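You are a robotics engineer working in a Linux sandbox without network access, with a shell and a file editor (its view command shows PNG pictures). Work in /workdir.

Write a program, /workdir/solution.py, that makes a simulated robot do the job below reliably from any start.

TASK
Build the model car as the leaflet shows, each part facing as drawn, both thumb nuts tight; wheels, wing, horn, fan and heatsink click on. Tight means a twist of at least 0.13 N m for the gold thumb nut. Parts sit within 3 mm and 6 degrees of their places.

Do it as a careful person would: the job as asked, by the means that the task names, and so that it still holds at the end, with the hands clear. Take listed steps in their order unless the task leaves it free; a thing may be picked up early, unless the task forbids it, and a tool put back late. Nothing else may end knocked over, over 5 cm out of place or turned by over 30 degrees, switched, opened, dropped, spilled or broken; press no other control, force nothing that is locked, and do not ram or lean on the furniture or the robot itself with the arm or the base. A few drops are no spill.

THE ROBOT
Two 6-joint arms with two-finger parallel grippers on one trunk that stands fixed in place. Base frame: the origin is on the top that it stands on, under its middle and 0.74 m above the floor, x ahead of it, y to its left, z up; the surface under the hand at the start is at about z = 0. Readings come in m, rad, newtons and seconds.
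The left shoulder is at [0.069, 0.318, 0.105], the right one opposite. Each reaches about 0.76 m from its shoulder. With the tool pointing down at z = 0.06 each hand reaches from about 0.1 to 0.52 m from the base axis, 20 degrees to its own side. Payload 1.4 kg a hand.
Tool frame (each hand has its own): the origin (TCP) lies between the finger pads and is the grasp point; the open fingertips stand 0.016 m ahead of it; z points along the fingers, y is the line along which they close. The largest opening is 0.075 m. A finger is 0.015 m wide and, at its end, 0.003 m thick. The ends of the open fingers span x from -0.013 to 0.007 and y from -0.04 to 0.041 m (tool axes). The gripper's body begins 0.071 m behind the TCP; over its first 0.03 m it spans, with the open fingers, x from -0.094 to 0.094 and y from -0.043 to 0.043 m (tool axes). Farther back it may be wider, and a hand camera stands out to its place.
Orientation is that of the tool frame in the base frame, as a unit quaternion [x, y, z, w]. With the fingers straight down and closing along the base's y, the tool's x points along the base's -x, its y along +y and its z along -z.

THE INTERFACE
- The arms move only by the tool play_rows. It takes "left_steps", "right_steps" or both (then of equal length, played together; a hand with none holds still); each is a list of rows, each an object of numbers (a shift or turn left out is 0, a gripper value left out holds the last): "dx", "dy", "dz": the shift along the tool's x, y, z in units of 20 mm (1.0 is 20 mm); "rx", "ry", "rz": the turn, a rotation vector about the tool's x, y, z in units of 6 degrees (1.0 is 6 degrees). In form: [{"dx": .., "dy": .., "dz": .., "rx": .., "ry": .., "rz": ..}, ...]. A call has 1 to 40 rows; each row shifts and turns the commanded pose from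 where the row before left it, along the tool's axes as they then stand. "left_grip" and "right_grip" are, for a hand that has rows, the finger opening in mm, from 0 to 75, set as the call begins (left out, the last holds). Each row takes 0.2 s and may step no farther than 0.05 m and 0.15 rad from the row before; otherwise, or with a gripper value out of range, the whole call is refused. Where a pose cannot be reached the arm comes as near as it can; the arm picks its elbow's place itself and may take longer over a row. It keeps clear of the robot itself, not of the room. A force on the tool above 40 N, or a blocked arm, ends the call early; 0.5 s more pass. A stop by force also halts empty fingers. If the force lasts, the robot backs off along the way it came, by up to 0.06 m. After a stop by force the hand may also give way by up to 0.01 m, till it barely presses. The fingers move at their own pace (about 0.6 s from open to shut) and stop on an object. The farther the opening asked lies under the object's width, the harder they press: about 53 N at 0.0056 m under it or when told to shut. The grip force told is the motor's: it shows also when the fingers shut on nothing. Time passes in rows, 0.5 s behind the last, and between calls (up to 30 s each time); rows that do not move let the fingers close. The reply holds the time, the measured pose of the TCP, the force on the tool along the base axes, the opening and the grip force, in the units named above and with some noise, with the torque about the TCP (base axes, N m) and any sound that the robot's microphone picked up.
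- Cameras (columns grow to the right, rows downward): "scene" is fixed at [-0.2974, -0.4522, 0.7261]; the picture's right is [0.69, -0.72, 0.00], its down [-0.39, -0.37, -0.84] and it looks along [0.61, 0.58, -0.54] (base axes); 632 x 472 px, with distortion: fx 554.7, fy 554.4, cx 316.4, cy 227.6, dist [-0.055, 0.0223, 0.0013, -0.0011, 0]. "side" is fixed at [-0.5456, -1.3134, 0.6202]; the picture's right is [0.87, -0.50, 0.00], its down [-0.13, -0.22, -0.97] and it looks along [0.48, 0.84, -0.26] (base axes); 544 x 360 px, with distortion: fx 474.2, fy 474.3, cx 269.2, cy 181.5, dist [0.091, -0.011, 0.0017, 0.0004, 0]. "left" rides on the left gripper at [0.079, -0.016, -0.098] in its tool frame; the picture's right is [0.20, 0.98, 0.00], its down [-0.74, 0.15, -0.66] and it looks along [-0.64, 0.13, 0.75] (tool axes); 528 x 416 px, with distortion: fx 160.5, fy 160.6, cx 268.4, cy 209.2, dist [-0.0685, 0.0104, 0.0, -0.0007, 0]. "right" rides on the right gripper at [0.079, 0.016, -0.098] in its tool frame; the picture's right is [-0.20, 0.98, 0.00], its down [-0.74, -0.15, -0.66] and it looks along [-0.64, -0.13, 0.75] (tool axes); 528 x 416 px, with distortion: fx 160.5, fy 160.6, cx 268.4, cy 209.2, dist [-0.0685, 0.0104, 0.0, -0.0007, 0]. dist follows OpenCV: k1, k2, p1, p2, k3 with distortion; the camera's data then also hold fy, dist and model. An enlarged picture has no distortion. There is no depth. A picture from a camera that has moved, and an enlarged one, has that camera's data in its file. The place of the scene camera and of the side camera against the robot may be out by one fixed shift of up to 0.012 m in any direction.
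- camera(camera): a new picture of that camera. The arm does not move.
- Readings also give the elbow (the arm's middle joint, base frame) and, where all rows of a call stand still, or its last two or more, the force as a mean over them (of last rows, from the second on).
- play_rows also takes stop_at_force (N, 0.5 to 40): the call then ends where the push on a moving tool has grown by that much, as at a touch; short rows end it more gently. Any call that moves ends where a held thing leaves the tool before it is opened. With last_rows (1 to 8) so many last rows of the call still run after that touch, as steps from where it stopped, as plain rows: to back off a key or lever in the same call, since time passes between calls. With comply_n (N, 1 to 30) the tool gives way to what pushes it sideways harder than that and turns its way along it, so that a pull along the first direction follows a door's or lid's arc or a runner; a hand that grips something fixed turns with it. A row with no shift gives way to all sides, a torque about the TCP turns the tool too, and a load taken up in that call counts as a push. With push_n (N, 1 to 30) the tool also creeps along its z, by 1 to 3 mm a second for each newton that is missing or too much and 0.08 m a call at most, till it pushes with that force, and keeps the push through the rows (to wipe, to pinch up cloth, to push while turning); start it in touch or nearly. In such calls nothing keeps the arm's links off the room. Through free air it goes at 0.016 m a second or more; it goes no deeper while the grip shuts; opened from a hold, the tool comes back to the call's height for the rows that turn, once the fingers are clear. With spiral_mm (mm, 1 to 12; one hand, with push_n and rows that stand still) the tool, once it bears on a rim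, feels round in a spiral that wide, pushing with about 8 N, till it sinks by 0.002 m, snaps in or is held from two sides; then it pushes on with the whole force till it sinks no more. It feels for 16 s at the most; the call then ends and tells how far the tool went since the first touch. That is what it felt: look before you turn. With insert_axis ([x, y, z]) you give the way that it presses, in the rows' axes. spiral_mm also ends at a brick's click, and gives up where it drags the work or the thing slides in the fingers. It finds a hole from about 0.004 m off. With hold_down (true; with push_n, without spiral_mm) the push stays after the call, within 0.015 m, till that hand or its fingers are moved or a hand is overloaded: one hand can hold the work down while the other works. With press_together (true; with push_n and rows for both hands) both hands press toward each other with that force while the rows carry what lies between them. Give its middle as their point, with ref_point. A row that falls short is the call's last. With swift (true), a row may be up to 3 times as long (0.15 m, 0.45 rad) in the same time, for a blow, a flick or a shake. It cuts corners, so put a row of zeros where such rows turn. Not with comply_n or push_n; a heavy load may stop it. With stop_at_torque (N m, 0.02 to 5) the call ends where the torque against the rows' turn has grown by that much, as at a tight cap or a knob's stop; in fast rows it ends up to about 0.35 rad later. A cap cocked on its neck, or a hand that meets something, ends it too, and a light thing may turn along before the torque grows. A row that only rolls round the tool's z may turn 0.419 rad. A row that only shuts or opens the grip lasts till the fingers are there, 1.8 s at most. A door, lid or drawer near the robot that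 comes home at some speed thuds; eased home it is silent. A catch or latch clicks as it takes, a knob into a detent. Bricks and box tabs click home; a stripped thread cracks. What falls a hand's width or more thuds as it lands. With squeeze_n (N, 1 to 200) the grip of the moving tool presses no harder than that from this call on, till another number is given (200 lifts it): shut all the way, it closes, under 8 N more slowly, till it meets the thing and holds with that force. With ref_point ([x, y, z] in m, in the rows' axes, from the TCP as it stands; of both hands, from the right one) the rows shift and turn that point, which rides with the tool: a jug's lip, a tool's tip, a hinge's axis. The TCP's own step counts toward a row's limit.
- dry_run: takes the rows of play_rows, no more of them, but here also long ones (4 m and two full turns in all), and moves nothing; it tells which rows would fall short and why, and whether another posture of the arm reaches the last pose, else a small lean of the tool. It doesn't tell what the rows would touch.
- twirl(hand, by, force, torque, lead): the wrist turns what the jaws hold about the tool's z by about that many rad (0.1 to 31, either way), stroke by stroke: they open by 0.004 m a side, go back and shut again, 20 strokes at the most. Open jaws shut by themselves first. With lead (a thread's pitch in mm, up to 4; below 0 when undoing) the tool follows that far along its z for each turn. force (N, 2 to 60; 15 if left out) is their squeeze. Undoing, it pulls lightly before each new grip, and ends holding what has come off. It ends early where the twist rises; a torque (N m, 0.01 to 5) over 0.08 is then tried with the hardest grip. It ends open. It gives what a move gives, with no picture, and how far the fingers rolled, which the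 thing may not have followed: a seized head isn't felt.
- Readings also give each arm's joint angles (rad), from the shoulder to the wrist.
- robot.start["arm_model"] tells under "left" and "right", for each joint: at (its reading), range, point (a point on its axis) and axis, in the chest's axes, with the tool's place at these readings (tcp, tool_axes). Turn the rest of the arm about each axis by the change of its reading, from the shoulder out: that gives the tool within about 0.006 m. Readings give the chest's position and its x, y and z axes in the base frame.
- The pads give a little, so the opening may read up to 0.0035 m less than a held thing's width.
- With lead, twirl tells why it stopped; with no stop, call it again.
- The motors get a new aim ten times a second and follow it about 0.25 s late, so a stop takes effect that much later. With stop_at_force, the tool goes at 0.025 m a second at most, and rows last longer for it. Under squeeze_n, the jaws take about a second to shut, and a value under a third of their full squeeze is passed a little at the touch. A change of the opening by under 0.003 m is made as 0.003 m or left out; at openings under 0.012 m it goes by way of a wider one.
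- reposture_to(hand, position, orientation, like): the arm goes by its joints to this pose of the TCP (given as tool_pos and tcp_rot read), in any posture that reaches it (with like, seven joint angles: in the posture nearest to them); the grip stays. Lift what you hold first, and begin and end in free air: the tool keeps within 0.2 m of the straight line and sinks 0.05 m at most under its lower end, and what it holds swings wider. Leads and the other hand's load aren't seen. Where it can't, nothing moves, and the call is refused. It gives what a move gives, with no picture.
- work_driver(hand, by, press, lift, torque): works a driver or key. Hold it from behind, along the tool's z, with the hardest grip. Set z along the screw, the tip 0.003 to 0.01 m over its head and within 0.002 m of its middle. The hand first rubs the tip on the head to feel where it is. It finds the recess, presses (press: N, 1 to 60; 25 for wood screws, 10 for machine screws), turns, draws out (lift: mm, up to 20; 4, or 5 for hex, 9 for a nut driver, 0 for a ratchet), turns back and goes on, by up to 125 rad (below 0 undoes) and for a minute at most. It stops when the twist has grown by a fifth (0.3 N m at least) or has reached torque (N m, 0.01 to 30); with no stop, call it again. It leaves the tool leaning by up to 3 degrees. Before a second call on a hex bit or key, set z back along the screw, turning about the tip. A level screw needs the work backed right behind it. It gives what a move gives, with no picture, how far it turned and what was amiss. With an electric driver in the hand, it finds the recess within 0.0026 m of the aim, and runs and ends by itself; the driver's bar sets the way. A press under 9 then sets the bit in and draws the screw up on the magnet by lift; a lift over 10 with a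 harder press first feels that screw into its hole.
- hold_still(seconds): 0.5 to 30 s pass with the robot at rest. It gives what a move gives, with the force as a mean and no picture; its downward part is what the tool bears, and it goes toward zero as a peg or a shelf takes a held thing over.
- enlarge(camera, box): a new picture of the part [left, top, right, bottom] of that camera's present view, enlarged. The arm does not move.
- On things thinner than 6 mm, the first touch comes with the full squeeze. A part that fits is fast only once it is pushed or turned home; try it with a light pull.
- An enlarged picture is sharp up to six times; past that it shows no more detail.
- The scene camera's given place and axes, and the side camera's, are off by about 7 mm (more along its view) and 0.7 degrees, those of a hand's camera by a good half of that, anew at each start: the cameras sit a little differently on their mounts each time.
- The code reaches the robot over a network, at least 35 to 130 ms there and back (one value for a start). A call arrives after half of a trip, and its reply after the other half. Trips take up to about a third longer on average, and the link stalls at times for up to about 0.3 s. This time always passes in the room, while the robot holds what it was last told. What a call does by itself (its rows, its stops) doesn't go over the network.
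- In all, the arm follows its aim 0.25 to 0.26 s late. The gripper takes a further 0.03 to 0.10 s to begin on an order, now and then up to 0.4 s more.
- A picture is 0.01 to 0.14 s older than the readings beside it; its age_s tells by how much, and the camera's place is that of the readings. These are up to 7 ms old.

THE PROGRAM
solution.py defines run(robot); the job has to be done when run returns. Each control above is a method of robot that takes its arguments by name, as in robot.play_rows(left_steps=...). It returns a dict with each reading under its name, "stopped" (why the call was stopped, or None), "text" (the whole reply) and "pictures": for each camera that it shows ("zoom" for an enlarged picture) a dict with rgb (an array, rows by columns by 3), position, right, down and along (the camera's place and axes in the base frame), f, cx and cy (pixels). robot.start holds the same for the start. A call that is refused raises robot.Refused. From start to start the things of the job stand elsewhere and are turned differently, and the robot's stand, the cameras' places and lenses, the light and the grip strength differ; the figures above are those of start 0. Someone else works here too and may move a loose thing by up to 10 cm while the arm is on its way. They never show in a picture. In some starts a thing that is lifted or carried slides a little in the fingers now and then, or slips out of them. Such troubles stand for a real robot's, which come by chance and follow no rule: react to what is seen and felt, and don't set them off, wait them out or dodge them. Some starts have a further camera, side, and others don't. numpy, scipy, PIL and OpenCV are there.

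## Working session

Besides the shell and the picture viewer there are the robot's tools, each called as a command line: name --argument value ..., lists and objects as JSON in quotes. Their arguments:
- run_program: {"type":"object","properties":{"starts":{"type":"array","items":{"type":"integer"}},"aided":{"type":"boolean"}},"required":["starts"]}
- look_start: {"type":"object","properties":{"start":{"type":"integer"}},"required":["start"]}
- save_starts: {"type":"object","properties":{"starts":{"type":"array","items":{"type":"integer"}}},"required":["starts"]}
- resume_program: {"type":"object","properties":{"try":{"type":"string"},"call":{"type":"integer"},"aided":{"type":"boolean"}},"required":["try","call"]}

Start 0 reads:
time_s: 0.0
left_tool_pos: [0.1867, 0.6289, 0.0959]
left_tcp_rot: [-0.001, 1.0, 0.008, -0.003]
left_contact_force: [-0.2, -0.1, -0.1]
left_ft_torque: [0.03, 0.0, 0.01]
left_width: 0.075
left_grasp_force: 0.0
left_joint angles: [-1.086, 0.374, 0.0, 1.497, 1.26, 1.585, -1.084]
left_elbow: [0.114, 0.4032, 0.351]
right_tool_pos: [0.3981, -0.2964, 0.1195]
right_tcp_rot: [0.001, 1.0, 0.004, -0.016]
right_contact_force: [1.1, 0.2, 0.5]
right_ft_torque: [0.01, 0.02, 0.01]
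right_width: 0.075
right_grasp_force: 0.1
right_joint angles: [0.007, 0.463, 0.0, 1.281, 1.429, 1.564, 0.009]
right_elbow: [0.1981, -0.2991, 0.3411]
chest position: [0.0001, 0.0001, 0.1049]
chest axes: [[1.0, 0.0, 0.0], [0.0, 1.0, 0.0], [0.0, 0.0, 1.0]]
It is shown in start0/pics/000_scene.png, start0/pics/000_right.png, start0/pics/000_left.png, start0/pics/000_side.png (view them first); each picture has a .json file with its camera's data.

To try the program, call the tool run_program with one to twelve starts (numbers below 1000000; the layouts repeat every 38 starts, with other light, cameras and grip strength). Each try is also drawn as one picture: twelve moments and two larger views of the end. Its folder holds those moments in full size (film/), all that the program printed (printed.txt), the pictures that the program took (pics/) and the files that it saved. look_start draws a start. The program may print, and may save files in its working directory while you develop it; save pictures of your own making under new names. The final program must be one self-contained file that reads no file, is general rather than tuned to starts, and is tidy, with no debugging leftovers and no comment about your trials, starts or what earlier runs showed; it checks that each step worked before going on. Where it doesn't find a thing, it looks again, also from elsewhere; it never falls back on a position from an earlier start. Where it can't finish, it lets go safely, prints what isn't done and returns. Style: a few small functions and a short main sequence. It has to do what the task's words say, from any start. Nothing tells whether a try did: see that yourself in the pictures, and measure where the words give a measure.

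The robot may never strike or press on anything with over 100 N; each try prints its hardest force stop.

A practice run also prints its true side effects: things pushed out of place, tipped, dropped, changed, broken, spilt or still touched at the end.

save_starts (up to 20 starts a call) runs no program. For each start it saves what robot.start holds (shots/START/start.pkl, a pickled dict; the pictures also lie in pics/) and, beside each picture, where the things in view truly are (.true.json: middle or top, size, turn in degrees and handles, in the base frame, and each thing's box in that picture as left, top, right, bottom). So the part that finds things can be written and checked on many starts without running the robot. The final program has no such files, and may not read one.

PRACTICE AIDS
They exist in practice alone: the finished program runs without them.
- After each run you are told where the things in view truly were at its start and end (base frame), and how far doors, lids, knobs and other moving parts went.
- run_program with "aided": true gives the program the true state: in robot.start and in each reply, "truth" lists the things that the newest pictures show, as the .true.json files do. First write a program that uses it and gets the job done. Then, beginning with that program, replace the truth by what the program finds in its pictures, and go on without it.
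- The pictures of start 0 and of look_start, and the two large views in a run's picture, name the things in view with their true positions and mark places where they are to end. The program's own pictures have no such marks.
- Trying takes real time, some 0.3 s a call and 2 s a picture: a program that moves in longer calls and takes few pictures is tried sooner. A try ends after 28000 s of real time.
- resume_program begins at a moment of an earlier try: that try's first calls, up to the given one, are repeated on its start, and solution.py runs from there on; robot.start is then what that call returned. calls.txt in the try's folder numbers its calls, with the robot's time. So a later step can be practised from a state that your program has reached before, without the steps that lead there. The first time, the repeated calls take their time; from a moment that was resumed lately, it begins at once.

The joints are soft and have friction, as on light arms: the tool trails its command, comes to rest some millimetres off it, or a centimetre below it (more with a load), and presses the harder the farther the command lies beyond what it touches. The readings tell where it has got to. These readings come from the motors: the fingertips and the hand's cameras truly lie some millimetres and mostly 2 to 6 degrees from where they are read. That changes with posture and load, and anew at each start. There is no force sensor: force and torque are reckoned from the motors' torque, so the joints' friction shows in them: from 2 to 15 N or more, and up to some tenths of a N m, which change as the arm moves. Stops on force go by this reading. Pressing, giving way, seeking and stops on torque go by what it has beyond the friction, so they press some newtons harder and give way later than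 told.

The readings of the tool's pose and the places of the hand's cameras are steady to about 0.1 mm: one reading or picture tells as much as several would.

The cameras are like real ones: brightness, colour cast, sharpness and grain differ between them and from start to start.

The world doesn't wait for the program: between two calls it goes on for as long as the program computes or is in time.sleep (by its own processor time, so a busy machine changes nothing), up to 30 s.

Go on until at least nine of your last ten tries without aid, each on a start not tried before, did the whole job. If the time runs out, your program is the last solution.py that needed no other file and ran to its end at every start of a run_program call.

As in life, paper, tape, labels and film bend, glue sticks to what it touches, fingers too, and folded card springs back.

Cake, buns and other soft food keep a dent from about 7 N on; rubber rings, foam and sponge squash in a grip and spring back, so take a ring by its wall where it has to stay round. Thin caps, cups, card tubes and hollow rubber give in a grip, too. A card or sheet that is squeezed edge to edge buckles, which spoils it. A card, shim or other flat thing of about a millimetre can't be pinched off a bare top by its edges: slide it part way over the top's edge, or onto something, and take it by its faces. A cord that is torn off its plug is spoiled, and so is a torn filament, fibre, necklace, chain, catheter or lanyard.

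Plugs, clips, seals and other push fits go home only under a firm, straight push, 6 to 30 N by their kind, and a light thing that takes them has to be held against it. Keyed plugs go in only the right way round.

```bash
cd /workdir; ls -laR . | head -50; nproc; free -g; python3 -c "import sys; print(sys.version)"; pip list 2>/dev/null | head -80
```

```text
.:
total 16
drwxr-xr-x  4 agent agent 4096 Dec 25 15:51 .
drwxr-xr-x 22 root  root  4096 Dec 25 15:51 ..
drwxr-xr-x  2 agent agent 4096 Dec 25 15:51 pics
drwxr-xr-x  3 agent agent 4096 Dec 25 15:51 start0

./pics:
total 8
drwxr-xr-x 2 agent agent 4096 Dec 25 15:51 .
drwxr-xr-x 4 agent agent 4096 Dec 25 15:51 ..

./start0:
total 12
drwxr-xr-x 3 agent agent 4096 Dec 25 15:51 .
drwxr-xr-x 4 agent agent 4096 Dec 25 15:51 ..
drwxr-xr-x 2 agent agent 4096 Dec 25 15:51 pics

./start0/pics:
total 1368
drwxr-xr-x 2 agent agent   4096 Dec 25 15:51 .
drwxr-xr-x 3 agent agent   4096 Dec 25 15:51 ..
-rw-r--r-- 1 agent agent    270 Jan  1  1970 000_left.json
-rw-r--r-- 1 agent agent 290734 Jan  1  1970 000_left.png
-rw-r--r-- 1 agent agent    276 Jan  1  1970 000_right.json
-rw-r--r-- 1 agent agent 316122 Jan  1  1970 000_right.png
-rw-r--r-- 1 agent agent    278 Jan  1  1970 000_scene.json
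-rw-r--r-- 1 agent agent 445397 Jan  1  1970 000_scene.png
-rw-r--r-- 1 agent agent    274 Jan  1  1970 000_side.json
-rw-r--r-- 1 agent agent 316708 Jan  1  1970 000_side.png
2
               total        used        free      shared  buff/cache   available
Mem:               3           0           3           0           0           3
Swap:              0           0           0
3.13.15 (main, Aug  5 2026, 12:25:43) [GCC 15.3.0]
```

View /workdir/start0/pics/000_scene.png

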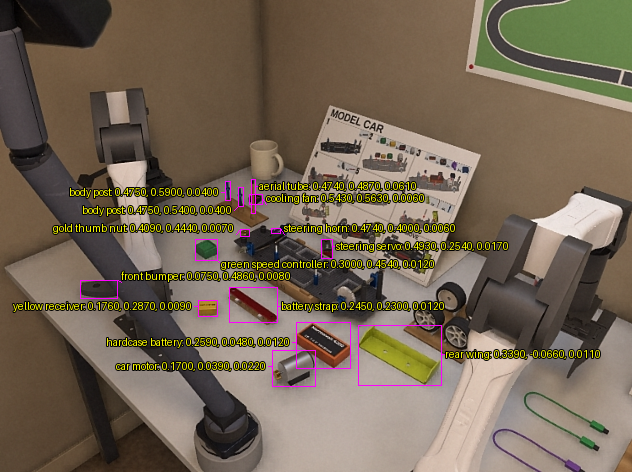

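View /workdir/start0/pics/000_right.png

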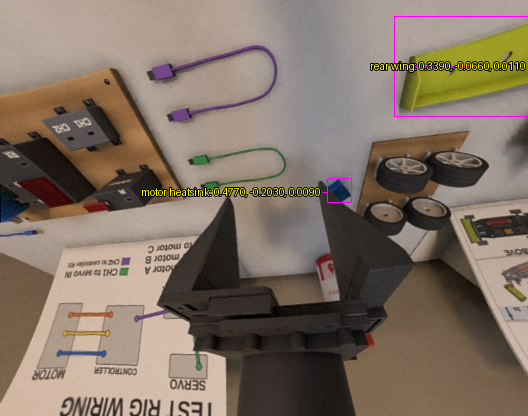

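View /workdir/start0/pics/000_left.png

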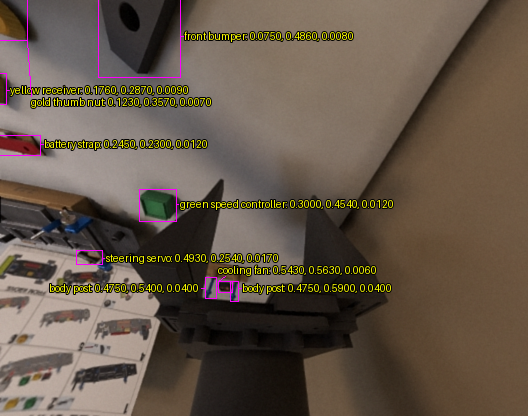

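View /workdir/start0/pics/000_side.png

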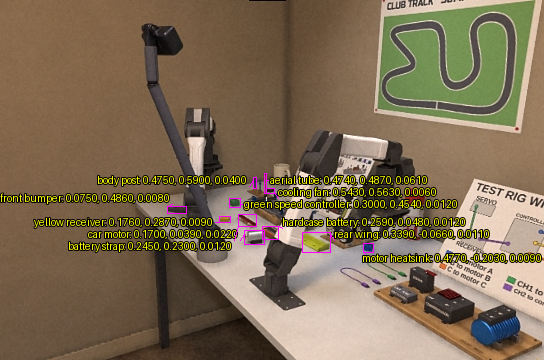

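save_starts --starts '[0,1,2,3,4,5,6,7,8,9,10,11,12,13,14,15,16,17,18,19]'

```text
shots/0: start.pkl, pics/000_scene.true.json, pics/000_right.true.json, pics/000_left.true.json, pics/000_side.true.json
shots/1: start.pkl, pics/000_scene.true.json, pics/000_right.true.json, pics/000_left.true.json, pics/000_side.true.json
shots/2: start.pkl, pics/000_scene.true.json, pics/000_right.true.json, pics/000_left.true.json, pics/000_side.true.json
shots/3: start.pkl, pics/000_scene.true.json, pics/000_right.true.json, pics/000_left.true.json, pics/000_side.true.json
shots/4: start.pkl, pics/000_scene.true.json, pics/000_right.true.json, pics/000_left.true.json, pics/000_side.true.json
shots/5: start.pkl, pics/000_scene.true.json, pics/000_right.true.json, pics/000_left.true.json, pics/000_side.true.json
shots/6: start.pkl, pics/000_scene.true.json, pics/000_right.true.json, pics/000_left.true.json, pics/000_side.true.json
shots/7: start.pkl, pics/000_scene.true.json, pics/000_right.true.json, pics/000_left.true.json, pics/000_side.true.json
shots/8: start.pkl, pics/000_scene.true.json, pics/000_right.true.json, pics/000_left.true.json, pics/000_side.true.json
shots/9: start.pkl, pics/000_scene.true.json, pics/000_right.true.json, pics/000_left.true.json, pics/000_side.true.json
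shots/10: start.pkl, pics/000_scene.true.json, pics/000_right.true.json, pics/000_left.true.json, pics/000_side.true.json
shots/11: start.pkl, pics/000_scene.true.json, pics/000_right.true.json, pics/000_left.true.json, pics/000_side.true.json
shots/12: start.pkl, pics/000_scene.true.json, pics/000_right.true.json, pics/000_left.true.json, pics/000_side.true.json
shots/13: start.pkl, pics/000_scene.true.json, pics/000_right.true.json, pics/000_left.true.json, pics/000_side.true.json
shots/14: start.pkl, pics/000_scene.true.json, pics/000_right.true.json, pics/000_left.true.json, pics/000_side.true.json
shots/15: start.pkl, pics/000_scene.true.json, pics/000_right.true.json, pics/000_left.true.json, pics/000_side.true.json
shots/16: start.pkl, pics/000_scene.true.json, pics/000_right.true.json, pics/000_left.true.json, pics/000_side.true.json
shots/17: start.pkl, pics/000_scene.true.json, pics/000_right.true.json, pics/000_left.true.json, pics/000_side.true.json
shots/18: start.pkl, pics/000_scene.true.json, pics/000_right.true.json, pics/000_left.true.json, pics/000_side.true.json
shots/19: start.pkl, pics/000_scene.true.json, pics/000_right.true.json, pics/000_left.true.json, pics/000_side.true.json
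```

save_starts --starts '[20,21,22,23,24,25,26,27,28,29,30,31,32,33,34,35,36,37,38,39]'

```text
shots/20: start.pkl, pics/000_scene.true.json, pics/000_right.true.json, pics/000_left.true.json, pics/000_side.true.json
shots/21: start.pkl, pics/000_scene.true.json, pics/000_right.true.json, pics/000_left.true.json, pics/000_side.true.json
shots/22: start.pkl, pics/000_scene.true.json, pics/000_right.true.json, pics/000_left.true.json, pics/000_side.true.json
shots/23: start.pkl, pics/000_scene.true.json, pics/000_right.true.json, pics/000_left.true.json, pics/000_side.true.json
shots/24: start.pkl, pics/000_scene.true.json, pics/000_right.true.json, pics/000_left.true.json, pics/000_side.true.json
shots/25: start.pkl, pics/000_scene.true.json, pics/000_right.true.json, pics/000_left.true.json, pics/000_side.true.json
shots/26: start.pkl, pics/000_scene.true.json, pics/000_right.true.json, pics/000_left.true.json, pics/000_side.true.json
shots/27: start.pkl, pics/000_scene.true.json, pics/000_right.true.json, pics/000_left.true.json, pics/000_side.true.json
shots/28: start.pkl, pics/000_scene.true.json, pics/000_right.true.json, pics/000_left.true.json, pics/000_side.true.json
shots/29: start.pkl, pics/000_scene.true.json, pics/000_right.true.json, pics/000_left.true.json, pics/000_side.true.json
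shots/30: start.pkl, pics/000_scene.true.json, pics/000_right.true.json, pics/000_left.true.json, pics/000_side.true.json
shots/31: start.pkl, pics/000_scene.true.json, pics/000_right.true.json, pics/000_left.true.json, pics/000_side.true.json
shots/32: start.pkl, pics/000_scene.true.json, pics/000_right.true.json, pics/000_left.true.json, pics/000_side.true.json
shots/33: start.pkl, pics/000_scene.true.json, pics/000_right.true.json, pics/000_left.true.json, pics/000_side.true.json
shots/34: start.pkl, pics/000_scene.true.json, pics/000_right.true.json, pics/000_left.true.json, pics/000_side.true.json
shots/35: start.pkl, pics/000_scene.true.json, pics/000_right.true.json, pics/000_left.true.json, pics/000_side.true.json
shots/36: start.pkl, pics/000_scene.true.json, pics/000_right.true.json, pics/000_left.true.json, pics/000_side.true.json
shots/37: start.pkl, pics/000_scene.true.json, pics/000_right.true.json, pics/000_left.true.json, pics/000_side.true.json
shots/38: start.pkl, pics/000_scene.true.json, pics/000_right.true.json, pics/000_left.true.json, pics/000_side.true.json
shots/39: start.pkl, pics/000_scene.true.json, pics/000_right.true.json, pics/000_left.true.json, pics/000_side.true.json
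```

```bash
cd /workdir; ls shots/0 shots/0/pics; cat shots/0/pics/000_scene.true.json; python3 -c "
import pickle
s=pickle.load(open('shots/0/start.pkl','rb'))
for k,v in s.items():
    if k!='pictures': print(k, ':', v)
for k,v in s['pictures'].items(): print(k, {a:(b if a!='rgb' else b.shape) for a,b in v.items()})
"
```

```text
shots/0:
pics
start.pkl

shots/0/pics:
000_left.json
000_left.png
000_left.true.json
000_right.json
000_right.png
000_right.true.json
000_scene.json
000_scene.png
000_scene.true.json
000_side.json
000_side.png
000_side.true.json
{"time_s": 0.0, "things": [{"name": "car motor", "centre": [0.17, 0.039, 0.022], "size": [0.036, 0.068, 0.044], "yaw": -103.0, "tilt": 0, "foot_top_z": [0.0, 0.044], "box": [272, 350, 315, 386]}, {"name": "steering servo", "centre": [0.493, 0.254, 0.017], "size": [0.04, 0.02, 0.034], "yaw": -130.0, "tilt": 0, "foot_top_z": [0.0, 0.034], "box": [321, 239, 332, 258]}, {"name": "yellow receiver", "centre": [0.176, 0.287, 0.009], "size": [0.036, 0.026, 0.017], "yaw": 139.0, "tilt": 0, "foot_top_z": [0.0, 0.017], "box": [198, 300, 217, 316]}, {"name": "green speed controller", "centre": [0.3, 0.454, 0.012], "size": [0.04, 0.034, 0.024], "yaw": -92.0, "tilt": 0, "foot_top_z": [0.0, 0.024], "box": [195, 239, 217, 260]}, {"name": "hardcase battery", "centre": [0.259, 0.048, 0.012], "size": [0.094, 0.046, 0.024], "yaw": -89.0, "tilt": 0, "foot_top_z": [0.0, 0.024], "box": [296, 322, 350, 368]}, {"name": "battery strap", "centre": [0.245, 0.23, 0.012], "size": [0.138, 0.017, 0.004], "yaw": -90.0, "tilt": 0, "foot_top_z": [0.01, 0.014], "box": [229, 287, 277, 322]}, {"name": "front bumper", "centre": [0.075, 0.486, 0.008], "size": [0.043, 0.124, 0.015], "yaw": 56.0, "tilt": 0, "foot_top_z": [0.0, 0.015], "box": [80, 280, 117, 298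]}, {"name": "body post", "centre": [0.475, 0.59, 0.04], "size": [0.013, 0.013, 0.07], "yaw": -90.0, "tilt": 0, "foot_top_z": [0.005, 0.075], "box": [225, 181, 230, 200]}, {"name": "body post", "centre": [0.475, 0.54, 0.04], "size": [0.013, 0.013, 0.07], "yaw": -90.0, "tilt": 0, "foot_top_z": [0.005, 0.075], "box": [238, 187, 243, 206]}, {"name": "aerial tube", "centre": [0.474, 0.487, 0.061], "size": [0.006, 0.006, 0.112], "yaw": -90.0, "tilt": 3, "foot_top_z": [0.005, 0.117], "box": [251, 179, 255, 213]}, {"name": "motor heatsink", "centre": [0.477, -0.203, 0.009], "size": [0.03, 0.03, 0.017], "yaw": -142.0, "tilt": 0, "foot_top_z": [0.0, 0.017]}, {"name": "steering horn", "centre": [0.474, 0.4, 0.006], "size": [0.016, 0.032, 0.011], "yaw": 89.0, "tilt": 0, "foot_top_z": [0.0, 0.011], "box": [271, 228, 280, 233]}, {"name": "cooling fan", "centre": [0.543, 0.563, 0.006], "size": [0.028, 0.028, 0.012], "yaw": 17.0, "tilt": 0, "foot_top_z": [0.0, 0.012], "box": [249, 194, 262, 204]}, {"name": "gold thumb nut", "centre": [0.123, 0.357, 0.007], "size": [0.022, 0.022, 0.014], "yaw": -25.0, "tilt": 0, "foot_top_z": [0.0, 0.014]}, {"name": "gold thumb nut", "centre": [0.409, 0.444, 0.007], "size": [0.022, 0.022, 0.014], "yaw": -63.0, "tilt": 0, "foot_top_z": [0.0, 0.014], "box": [240, 229, 249, 236]}, {"name": "rear wing", "centre": [0.339, -0.066, 0.011], "size": [0.049, 0.145, 0.022], "yaw": 3.0, "tilt": 0, "foot_top_z": [0.0, 0.022], "box": [358, 325, 441, 385]}]}stopped : None
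text : time_s: 0.0
left_tool_pos: [0.1867, 0.6289, 0.0959]
left_tcp_rot: [-0.001, 1.0, 0.008, -0.003]
left_contact_force: [-0.2, -0.1, -0.1]
left_ft_torque: [0.03, 0.0, 0.01]
left_width: 0.075
left_grasp_force: 0.0
left_joint angles: [-1.086, 0.374, 0.0, 1.497, 1.26, 1.585, -1.084]
left_elbow: [0.114, 0.4032, 0.351]
right_tool_pos: [0.3981, -0.2964, 0.1195]
right_tcp_rot: [0.001, 1.0, 0.004, -0.016]
right_contact_force: [1.1, 0.2, 0.5]
right_ft_torque: [0.01, 0.02, 0.01]
right_width: 0.075
right_grasp_force: 0.1
right_joint angles: [0.007, 0.463, 0.0, 1.281, 1.429, 1.564, 0.009]
right_elbow: [0.1981, -0.2991, 0.3411]
chest position: [0.0001, 0.0001, 0.1049]
chest axes: [[1.0, 0.0, 0.0], [0.0, 1.0, 0.0], [0.0, 0.0, 1.0]]
time_s : 0.0
left_tool_pos : [0.1867, 0.6289, 0.0959]
left_tcp_rot : [-0.001, 1.0, 0.008, -0.003]
left_contact_force : [-0.2, -0.1, -0.1]
left_ft_torque : [0.03, 0.0, 0.01]
left_width : 0.075
left_grasp_force : 0.0
left_joint angles : [-1.086, 0.374, 0.0, 1.497, 1.26, 1.585, -1.084]
left_elbow : [0.114, 0.4032, 0.351]
right_tool_pos : [0.3981, -0.2964, 0.1195]
right_tcp_rot : [0.001, 1.0, 0.004, -0.016]
right_contact_force : [1.1, 0.2, 0.5]
right_ft_torque : [0.01, 0.02, 0.01]
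right_width : 0.075
right_grasp_force : 0.1
right_joint angles : [0.007, 0.463, 0.0, 1.281, 1.429, 1.564, 0.009]
right_elbow : [0.1981, -0.2991, 0.3411]
chest position : [0.0001, 0.0001, 0.1049]
chest axes : [[1.0, 0.0, 0.0], [0.0, 1.0, 0.0], [0.0, 0.0, 1.0]]
arm_model : {'left': {'at': [-1.08525, 0.37385, 0.0, 1.49697, 1.25995, 1.58511, -1.08437], 'range': [[-2.58309, 3.01942], [-1.53589, 2.05949], [0.0, 0.0], [0.03491, 3.05433], [-1.53589, 1.53589], [0.03491, 3.10669], [-2.05949, 2.05949]], 'point': [[0.06, 0.3, -0.0409], [0.0694, 0.3177, 0.0], [0.0694, 0.3177, 0.0], [0.1143, 0.403, 0.2458], [0.2318, 0.6257, 0.2307], [0.2506, 0.6613, 0.1571], [0.2319, 0.627, 0.1214]], 'axis': [[0.0, 0.0, -1.0], [-0.8845, 0.4666, 0.0], [0.0, 0.0, 0.0], [-0.8845, 0.4666, 0.0], [-0.8845, 0.4666, 0.0], [0.4666, 0.8844, 0.0109], [0.0076, -0.0163, 0.9998]], 'slides': [False, False, False, False, False, False, False], 'tcp': [0.1869, 0.629, -0.0092], 'tool_axes': [[-1.0, -0.0011, 0.0075], [-0.001, 0.9999, 0.0163], [-0.0076, 0.0163, -0.9998]]}, 'right': {'at': [0.00663, 0.46321, 0.0, 1.2802, 1.42942, 1.56434, 0.00838], 'range': [[-2.58309, 3.01942], [-1.53589, 2.05949], [0.0, 0.0], [0.03491, 3.05433], [-1.53589, 1.53589], [0.03491, 3.10669], [-2.05949, 2.05949]], 'point': [[0.06, -0.3, -0.0409], [0.08, -0.2998, 0.0], [0.08, -0.2998, 0.0], [0.1979, -0.2991, 0.2362], [0.4496, -0.2974, 0.2533], [0.4868, -0.2972, 0.1781], [0.4462, -0.2972, 0.144]], 'axis': [[0.0, 0.0, 1.0], [-0.0066, 1.0, 0.0], [0.0, 0.0, 0.0], [-0.0066, 1.0, 0.0], [-0.0066, 1.0, 0.0], [-0.9995, -0.0066, 0.0313], [-0.0313, 0.0062, -0.9995]], 'slides': [False, False, False, False, False, False, False], 'tcp': [0.3981, -0.2963, 0.0145], 'tool_axes': [[-0.9995, 0.0018, 0.0313], [0.002, 1.0, 0.0061], [-0.0313, 0.0062, -0.9995]]}}
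scene {'position': array([-0.2974, -0.4522,  0.7261]), 'right': array([ 0.6924, -0.7216,  0.    ]), 'down': array([-0.3881, -0.3724, -0.8431]), 'along': array([ 0.6083,  0.5837, -0.5378]), 'f': 554.7, 'cx': 316.4, 'cy': 227.6, 'fy': 554.4, 'dist': array([-0.055 ,  0.0223,  0.0013, -0.0011,  0.    ]), 'model': 'radial', 'age_s': 0.115, 'rgb': (472, 632, 3)}
right {'position': array([ 0.3222, -0.2812,  0.2214]), 'right': array([ 0.2061,  0.9785, -0.0017]), 'down': array([ 0.7587, -0.1587,  0.6318]), 'along': array([ 0.618 , -0.1314, -0.7751]), 'f': 160.5, 'cx': 268.4, 'cy': 209.2, 'fy': 160.6, 'dist': array([-0.0685,  0.0104,  0.    , -0.0007,  0.    ]), 'model': 'radial', 'age_s': 0.121, 'rgb': (416, 528, 3)}
left {'position': array([0.1088, 0.6117, 0.1946]), 'right': array([-0.2028,  0.979 ,  0.0166]), 'down': array([0.7436, 0.143 , 0.653 ]), 'along': array([ 0.637 ,  0.1448, -0.7571]), 'f': 160.5, 'cx': 268.4, 'cy': 209.2, 'fy': 160.6, 'dist': array([-0.0685,  0.0104,  0.    , -0.0007,  0.    ]), 'model': 'radial', 'age_s': 0.128, 'rgb': (416, 528, 3)}
side {'position': array([-0.5456, -1.3134,  0.6202]), 'right': array([ 0.8652, -0.5014,  0.    ]), 'down': array([-0.1303, -0.2249, -0.9656]), 'along': array([ 0.4842,  0.8355, -0.26  ]), 'f': 474.2, 'cx': 269.2, 'cy': 181.5, 'fy': 474.3, 'dist': array([ 0.091 , -0.011 ,  0.0017,  0.0004,  0.    ]), 'model': 'radial', 'age_s': 0.138, 'rgb': (360, 544, 3)}
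```

```bash
cd /workdir; mkdir -p dev; cat > solution.py <<'E'
def run(robot):
    r=robot.enlarge(camera="scene", box=[285,100,485,290])
    print(r['text']); print({k:(v if k!='rgb' else v.shape) for k,v in r['pictures']['zoom'].items()})
    for b in ([315,105,405,175],[385,130,485,205],[295,155,395,230],[375,180,475,255],[285,195,385,270],[365,220,465,295],[225,215,400,320],[400,270,490,365],[215,170,300,240]):
        robot.enlarge(camera="scene", box=b)
    print(robot.start.get('truth'))
    print([a for a in dir(robot) if not a.startswith('_')])
E
```

```text
(no output)
```

run_program --starts '[0]'

```text
start 0: the program ran to its end; ended at 1 s after 10 calls; force stops 0; side effects: none; picture: runs/003_start0/film.png
truly, at the start (base frame, m): car motor middle [0.17, 0.039, 0.022], turned -103.0 degrees; steering servo middle [0.493, 0.254, 0.017], turned -130.0 degrees; yellow receiver middle [0.176, 0.287, 0.009], turned 139.0 degrees; green speed controller middle [0.3, 0.454, 0.012], turned -92.0 degrees; hardcase battery middle [0.259, 0.048, 0.012], turned -89.0 degrees; battery strap middle [0.245, 0.23, 0.012], turned -90.0 degrees; front bumper middle [0.075, 0.486, 0.008], turned 56.0 degrees; body post middle [0.475, 0.59, 0.04], turned -90.0 degrees; body post middle [0.475, 0.54, 0.04], turned -90.0 degrees; aerial tube middle [0.474, 0.487, 0.061], turned -90.0 degrees; motor heatsink middle [0.477, -0.203, 0.009], turned -142.0 degrees; steering horn middle [0.474, 0.4, 0.006], turned 89.0 degrees; cooling fan middle [0.543, 0.563, 0.006], turned 17.0 degrees; gold thumb nut middle [0.123, 0.357, 0.007], turned -25.0 degrees; gold thumb nut middle [0.409, 0.444, 0.007], turned -63.0 degrees; rear wing middle [0.339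, -0.066, 0.011], turned 3.0 degrees
truly, at the end (base frame, m): car motor middle [0.17, 0.039, 0.022], turned -103.0 degrees; steering servo middle [0.493, 0.254, 0.017], turned -130.0 degrees; yellow receiver middle [0.176, 0.287, 0.009], turned 139.0 degrees; green speed controller middle [0.3, 0.454, 0.012], turned -92.0 degrees; hardcase battery middle [0.259, 0.048, 0.012], turned -89.0 degrees; battery strap middle [0.245, 0.23, 0.012], turned -90.0 degrees; front bumper middle [0.075, 0.486, 0.008], turned 56.0 degrees; body post middle [0.475, 0.59, 0.04], turned -90.0 degrees; body post middle [0.475, 0.54, 0.04], turned -90.0 degrees; aerial tube middle [0.474, 0.487, 0.061], turned -90.0 degrees; motor heatsink middle [0.477, -0.203, 0.009], turned -142.0 degrees; steering horn middle [0.474, 0.4, 0.006], turned 89.0 degrees; cooling fan middle [0.543, 0.563, 0.006], turned 17.0 degrees; gold thumb nut middle [0.123, 0.357, 0.007], turned -25.0 degrees; gold thumb nut middle [0.409, 0.444, 0.007], turned -63.0 degrees; rear wing middle [0.339, -0.066, 0.011], turned 3.0 degrees
2.46 times; it has an f, cx and cy of its own
{'position': array([-0.2974, -0.4522,  0.7261]), 'right': array([ 0.6924, -0.7216,  0.    ]), 'down': array([-0.3881, -0.3724, -0.8431]), 'along': array([ 0.6083,  0.5837, -0.5378]), 'f': 1367.3, 'cx': 145.0, 'cy': 317.7, 'age_s': 0.128, 'rgb': (472, 632, 3)}
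None
['Refused', 'start']
```

```bash
cd /workdir; ls -R runs/003_start0; cat runs/003_start0/calls.txt
```

```text
runs/003_start0:
calls.txt
film
film.png
pics
printed.txt
solution.py

runs/003_start0/film:
00_0s.png
01_0s.png
02_0s.png
03_0s.png
04_0s.png
05_0s.png
06_1s.png
07_1s.png
08_1s.png
09_1s.png
10_1s.png
11_1s.png

runs/003_start0/pics:
000_left.json
000_left.png
000_right.json
000_right.png
000_scene.json
000_scene.png
000_side.json
000_side.png
001_zoom.json
001_zoom.png
002_zoom.json
002_zoom.png
003_zoom.json
003_zoom.png
004_zoom.json
004_zoom.png
005_zoom.json
005_zoom.png
006_zoom.json
006_zoom.png
007_zoom.json
007_zoom.png
008_zoom.json
008_zoom.png
009_zoom.json
009_zoom.png
010_zoom.json
010_zoom.png
1 0.1 s enlarge
2 0.1 s enlarge
3 0.2 s enlarge
4 0.3 s enlarge
5 0.3 s enlarge
6 0.4 s enlarge
7 0.5 s enlarge
8 0.6 s enlarge
9 0.6 s enlarge
10 0.7 s enlarge
```

View /workdir/runs/003_start0/pics/001_zoom.png

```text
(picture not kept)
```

View /workdir/runs/003_start0/pics/008_zoom.png

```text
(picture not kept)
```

View /workdir/runs/003_start0/film.png

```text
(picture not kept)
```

```bash
cd /workdir; cat > dev/mont.py <<'E'
import sys, cv2, numpy as np
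def mont(files, cols, out, scale=1.0):
    ims=[cv2.imread(f) if isinstance(f,str) else f for f in files]
    ims=[cv2.resize(i,None,fx=scale,fy=scale,interpolation=cv2.INTER_AREA if scale<1 else cv2.INTER_CUBIC) for i in ims]
    h=max(i.shape[0] for i in ims); w=max(i.shape[1] for i in ims)
    rows=(len(ims)+cols-1)//cols
    M=np.zeros((rows*h,cols*w,3),np.uint8)
    for k,i in enumerate(ims): M[k//cols*h:k//cols*h+i.shape[0],k%cols*w:k%cols*w+i.shape[1]]=i
    cv2.imwrite(out,M)
if __name__=='__main__':
    mont(sys.argv[4:],int(sys.argv[2]),sys.argv[1],float(sys.argv[3]))
E
python3 dev/mont.py pics/m.png 2 1.0 runs/003_start0/pics/00{2,3,4,5,6,7}_zoom.png
```

```text
(no output)
```

View /workdir/pics/m.png

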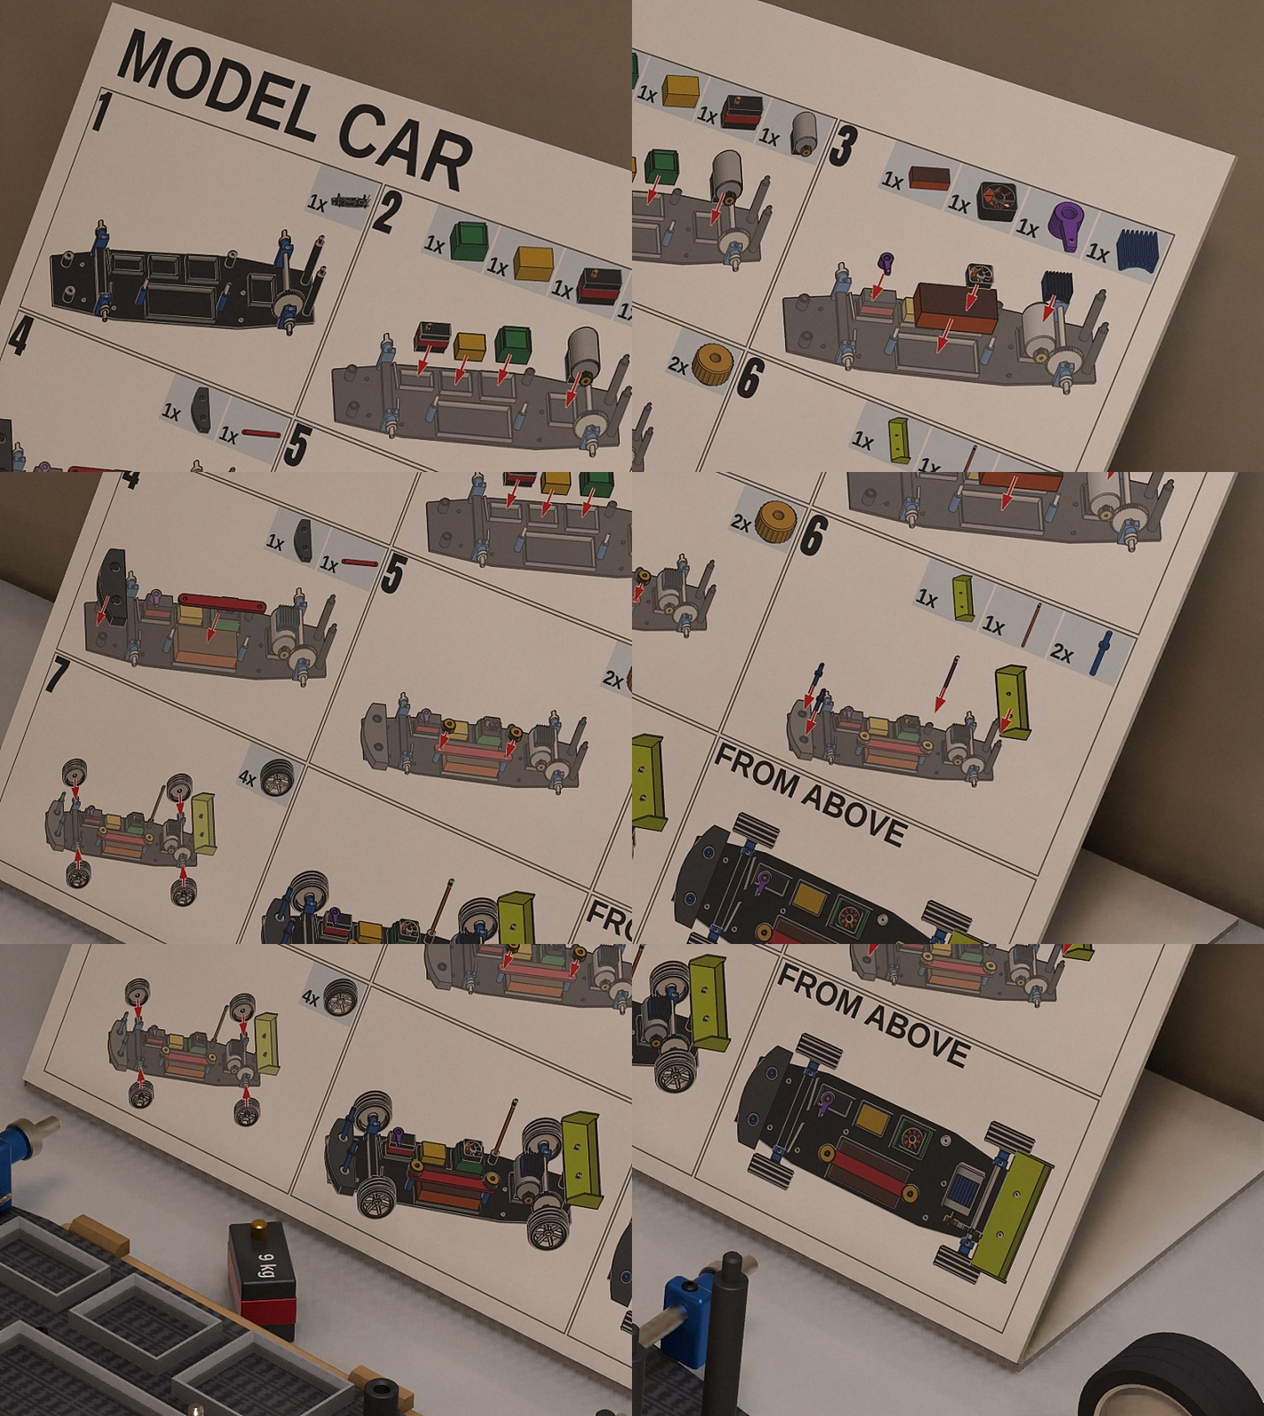

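```bash
cd /workdir; python3 - <<'E'
import pickle, json, numpy as np, cv2, sys
sys.path.insert(0,'dev')
from mont import mont
ims=[]
for s in range(40):
    st=pickle.load(open(f'shots/{s}/start.pkl','rb'))
    im=st['pictures']['scene']['rgb'][...,::-1].copy()
    cv2.putText(im,str(s),(10,40),0,1.2,(255,255,255),2)
    ims.append(im)
    p=st['pictures']
    print(s, p['scene']['position'], p['scene']['along'], p['scene']['f'], p['scene']['rgb'].shape[:2], 'side' in p, p['left']['f'], p['left']['rgb'].shape[:2], st['left_tool_pos'], st['right_tool_pos'])
mont(ims[1:7],2,'pics/m.png')
E
```

```text
0 [-0.2974 -0.4522  0.7261] [ 0.6083  0.5837 -0.5378] 554.7 (472, 632) True 160.5 (416, 528) [0.1867, 0.6289, 0.0959] [0.3981, -0.2964, 0.1195]
1 [-0.2621 -0.4032  0.8263] [ 0.4924  0.4301 -0.7566] 492.8 (472, 632) True 160.5 (416, 528) [0.3971, 0.2968, 0.1097] [0.3987, -0.2959, 0.1165]
2 [-0.301  -0.6216  1.1757] [ 0.4377  0.4226 -0.7936] 610.6 (472, 632) True 160.5 (416, 528) [0.3966, 0.2965, 0.1123] [0.3985, -0.2966, 0.1189]
3 [-0.6227 -0.8173  0.8216] [ 0.6958  0.5035 -0.5123] 610.6 (472, 632) True 160.5 (416, 528) [0.3968, 0.2961, 0.1129] [0.3984, -0.2964, 0.1191]
4 [-0.0408 -0.2782  1.0076] [ 0.3612  0.375  -0.8538] 396.0 (472, 632) True 160.5 (416, 528) [0.1858, 0.6284, 0.1128] [0.3983, -0.2959, 0.1178]
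5 [-0.2916 -0.3779  0.7785] [ 0.5587  0.5911 -0.5818] 610.6 (472, 632) True 160.5 (416, 528) [0.3978, 0.2963, 0.1122] [0.3979, -0.2968, 0.1191]
6 [ 0.033  -0.5313  0.9144] [ 0.2758  0.5957 -0.7543] 503.7 (472, 632) True 160.5 (416, 528) [0.2011, 0.5226, 0.1054] [0.3998, -0.2964, 0.1166]
7 [-0.2099 -0.668   0.6647] [ 0.502   0.68   -0.5344] 531.0 (472, 632) True 160.5 (416, 528) [0.3988, 0.2964, 0.1115] [0.3984, -0.2968, 0.1188]
8 [-0.1985 -0.4806  0.7363] [ 0.4857  0.6879 -0.5393] 610.6 (472, 632) True 160.5 (416, 528) [0.3992, 0.2965, 0.1137] [0.3977, -0.2967, 0.1209]
9 [-0.2247 -0.2698  0.9709] [ 0.4228  0.4936 -0.76  ] 520.8 (472, 632) True 160.5 (416, 528) [0.1883, 0.6305, 0.1114] [0.3983, -0.2965, 0.1191]
10 [-0.7938 -0.8808  1.1537] [ 0.5961  0.5958 -0.5381] 610.6 (472, 632) True 160.5 (416, 528) [0.3986, 0.2964, 0.113] [0.3969, -0.2963, 0.1259]
11 [-0.1429 -0.2933  0.9854] [ 0.4384  0.4204 -0.7944] 475.7 (472, 632) True 160.5 (416, 528) [0.1874, 0.6287, 0.1088] [0.3983, -0.2959, 0.1189]
12 [-0.3598  0.7255  0.9733] [ 0.5044 -0.3247 -0.8001] 571.6 (472, 632) True 160.5 (416, 528) [0.3989, 0.2963, 0.1127] [0.3989, -0.2962, 0.1191]
13 [-0.1603 -0.4456  0.7958] [ 0.3933  0.6571 -0.643 ] 533.3 (472, 632) True 160.5 (416, 528) [0.3979, 0.2966, 0.1149] [0.3977, -0.2964, 0.1213]
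14 [-0.0097 -0.8288  1.2724] [ 0.2311  0.502  -0.8334] 573.3 (472, 632) True 160.5 (416, 528) [0.3986, 0.2965, 0.1067] [0.4003, -0.296, 0.1248]
15 [-0.4848 -0.8185  0.8074] [ 0.6093  0.6096 -0.507 ] 610.6 (472, 632) True 160.5 (416, 528) [0.3985, 0.2963, 0.112] [0.3987, -0.2969, 0.1188]
16 [-0.4825 -0.6765  1.0113] [ 0.565   0.5424 -0.6218] 610.6 (472, 632) True 160.5 (416, 528) [0.399, 0.297, 0.1091] [0.3958, -0.2971, 0.1256]
17 [-0.1436 -0.3004  1.0187] [ 0.4241  0.444  -0.7893] 522.4 (472, 632) True 160.5 (416, 528) [0.1876, 0.6311, 0.111] [0.3991, -0.2967, 0.119]
18 [-0.2697 -0.6431  1.2248] [ 0.4306  0.4806 -0.764 ] 610.6 (472, 632) True 160.5 (416, 528) [0.3978, 0.2957, 0.1118] [0.3984, -0.2964, 0.119]
19 [ 0.3988 -0.601   0.9425] [-0.13    0.4758 -0.8699] 435.2 (472, 632) True 160.5 (416, 528) [0.3981, 0.2967, 0.113] [0.3986, -0.2962, 0.1192]
20 [-0.447  -0.5266  1.1124] [ 0.5139  0.5121 -0.6883] 610.6 (472, 632) True 160.5 (416, 528) [0.1874, 0.6305, 0.1121] [0.3974, -0.2967, 0.1205]
21 [-0.3285 -0.976   1.5206] [ 0.376  0.511 -0.773] 610.6 (472, 632) True 160.5 (416, 528) [0.3973, 0.2963, 0.1083] [0.3997, -0.2984, 0.1199]
22 [-0.0429 -0.5103  0.8931] [ 0.2811  0.6585 -0.6981] 503.1 (472, 632) True 160.5 (416, 528) [0.1885, 0.6294, 0.1043] [0.4003, -0.2969, 0.1264]
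23 [-0.441  -0.7044  1.0853] [ 0.4969  0.5041 -0.7064] 610.6 (472, 632) True 160.5 (416, 528) [0.3936, 0.2969, 0.1128] [0.3987, -0.2962, 0.1189]
24 [-0.2345 -0.4235  0.871 ] [ 0.4435  0.387  -0.8084] 472.6 (472, 632) True 160.5 (416, 528) [0.3984, 0.2959, 0.1121] [0.3995, -0.2967, 0.1188]
25 [-0.3598 -0.4848  0.7256] [ 0.6088  0.5601 -0.5618] 543.3 (472, 632) True 160.5 (416, 528) [0.1892, 0.6288, 0.1109] [0.3997, -0.2963, 0.1192]
26 [-0.2901 -0.3399  0.9064] [ 0.4767  0.5277 -0.7031] 549.3 (472, 632) True 160.5 (416, 528) [0.3974, 0.2965, 0.1121] [0.3983, -0.2966, 0.1192]
27 [-0.1795 -0.5133  0.7146] [ 0.477   0.6778 -0.5595] 531.8 (472, 632) True 160.5 (416, 528) [0.399, 0.2963, 0.0997] [0.3968, -0.2961, 0.122]
28 [-0.2176 -0.337   0.8859] [ 0.4798  0.4754 -0.7374] 481.2 (472, 632) True 160.5 (416, 528) [0.399, 0.2961, 0.1175] [0.3955, -0.2966, 0.1239]
29 [-0.244  -0.4378  0.8051] [ 0.4181  0.6418 -0.6428] 546.7 (472, 632) True 160.5 (416, 528) [0.1881, 0.6304, 0.1112] [0.3981, -0.2966, 0.1193]
30 [-0.2409 -0.7557  1.1479] [ 0.4165  0.5146 -0.7495] 610.6 (472, 632) True 160.5 (416, 528) [0.3975, 0.2961, 0.1123] [0.3985, -0.2963, 0.1194]
31 [-0.8362 -1.0074  1.0598] [ 0.6644  0.5319 -0.525 ] 610.6 (472, 632) True 160.5 (416, 528) [0.3989, 0.2959, 0.1119] [0.3992, -0.2976, 0.1191]
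32 [-0.2794 -0.4364  0.7677] [ 0.5236  0.6391 -0.5633] 610.6 (472, 632) True 160.5 (416, 528) [0.1879, 0.6304, 0.1136] [0.3989, -0.2964, 0.1213]
33 [-0.7799 -1.1412  1.1082] [ 0.5497  0.618  -0.5621] 610.6 (472, 632) True 160.5 (416, 528) [0.3978, 0.2965, 0.1168] [0.3987, -0.2964, 0.1169]
34 [-0.3086 -0.3462  0.8321] [ 0.519   0.4918 -0.6991] 476.2 (472, 632) True 160.5 (416, 528) [0.1894, 0.6305, 0.1108] [0.3987, -0.2963, 0.119]
35 [-0.3398 -0.4568  0.672 ] [ 0.6417  0.5648 -0.5188] 559.9 (472, 632) True 160.5 (416, 528) [0.201, 0.5204, 0.1102] [0.3988, -0.2964, 0.1189]
36 [-0.3581 -0.8856  1.0691] [ 0.4512  0.6155 -0.6461] 610.6 (472, 632) True 160.5 (416, 528) [0.3984, 0.296, 0.1158] [0.3953, -0.2967, 0.1229]
37 [ 0.5575 -0.47    0.9646] [-0.2774  0.4106 -0.8686] 377.6 (472, 632) True 160.5 (416, 528) [0.3967, 0.296, 0.1126] [0.3996, -0.2967, 0.1188]
38 [ 0.0127 -0.3637  0.9839] [ 0.3117  0.554  -0.772 ] 549.8 (472, 632) True 160.5 (416, 528) [0.1869, 0.6292, 0.0956] [0.3981, -0.2962, 0.1195]
39 [-0.1233 -0.6011  1.2424] [ 0.2697  0.4328 -0.8602] 610.6 (472, 632) True 160.5 (416, 528) [0.3973, 0.2967, 0.1096] [0.3986, -0.2958, 0.1166]
```

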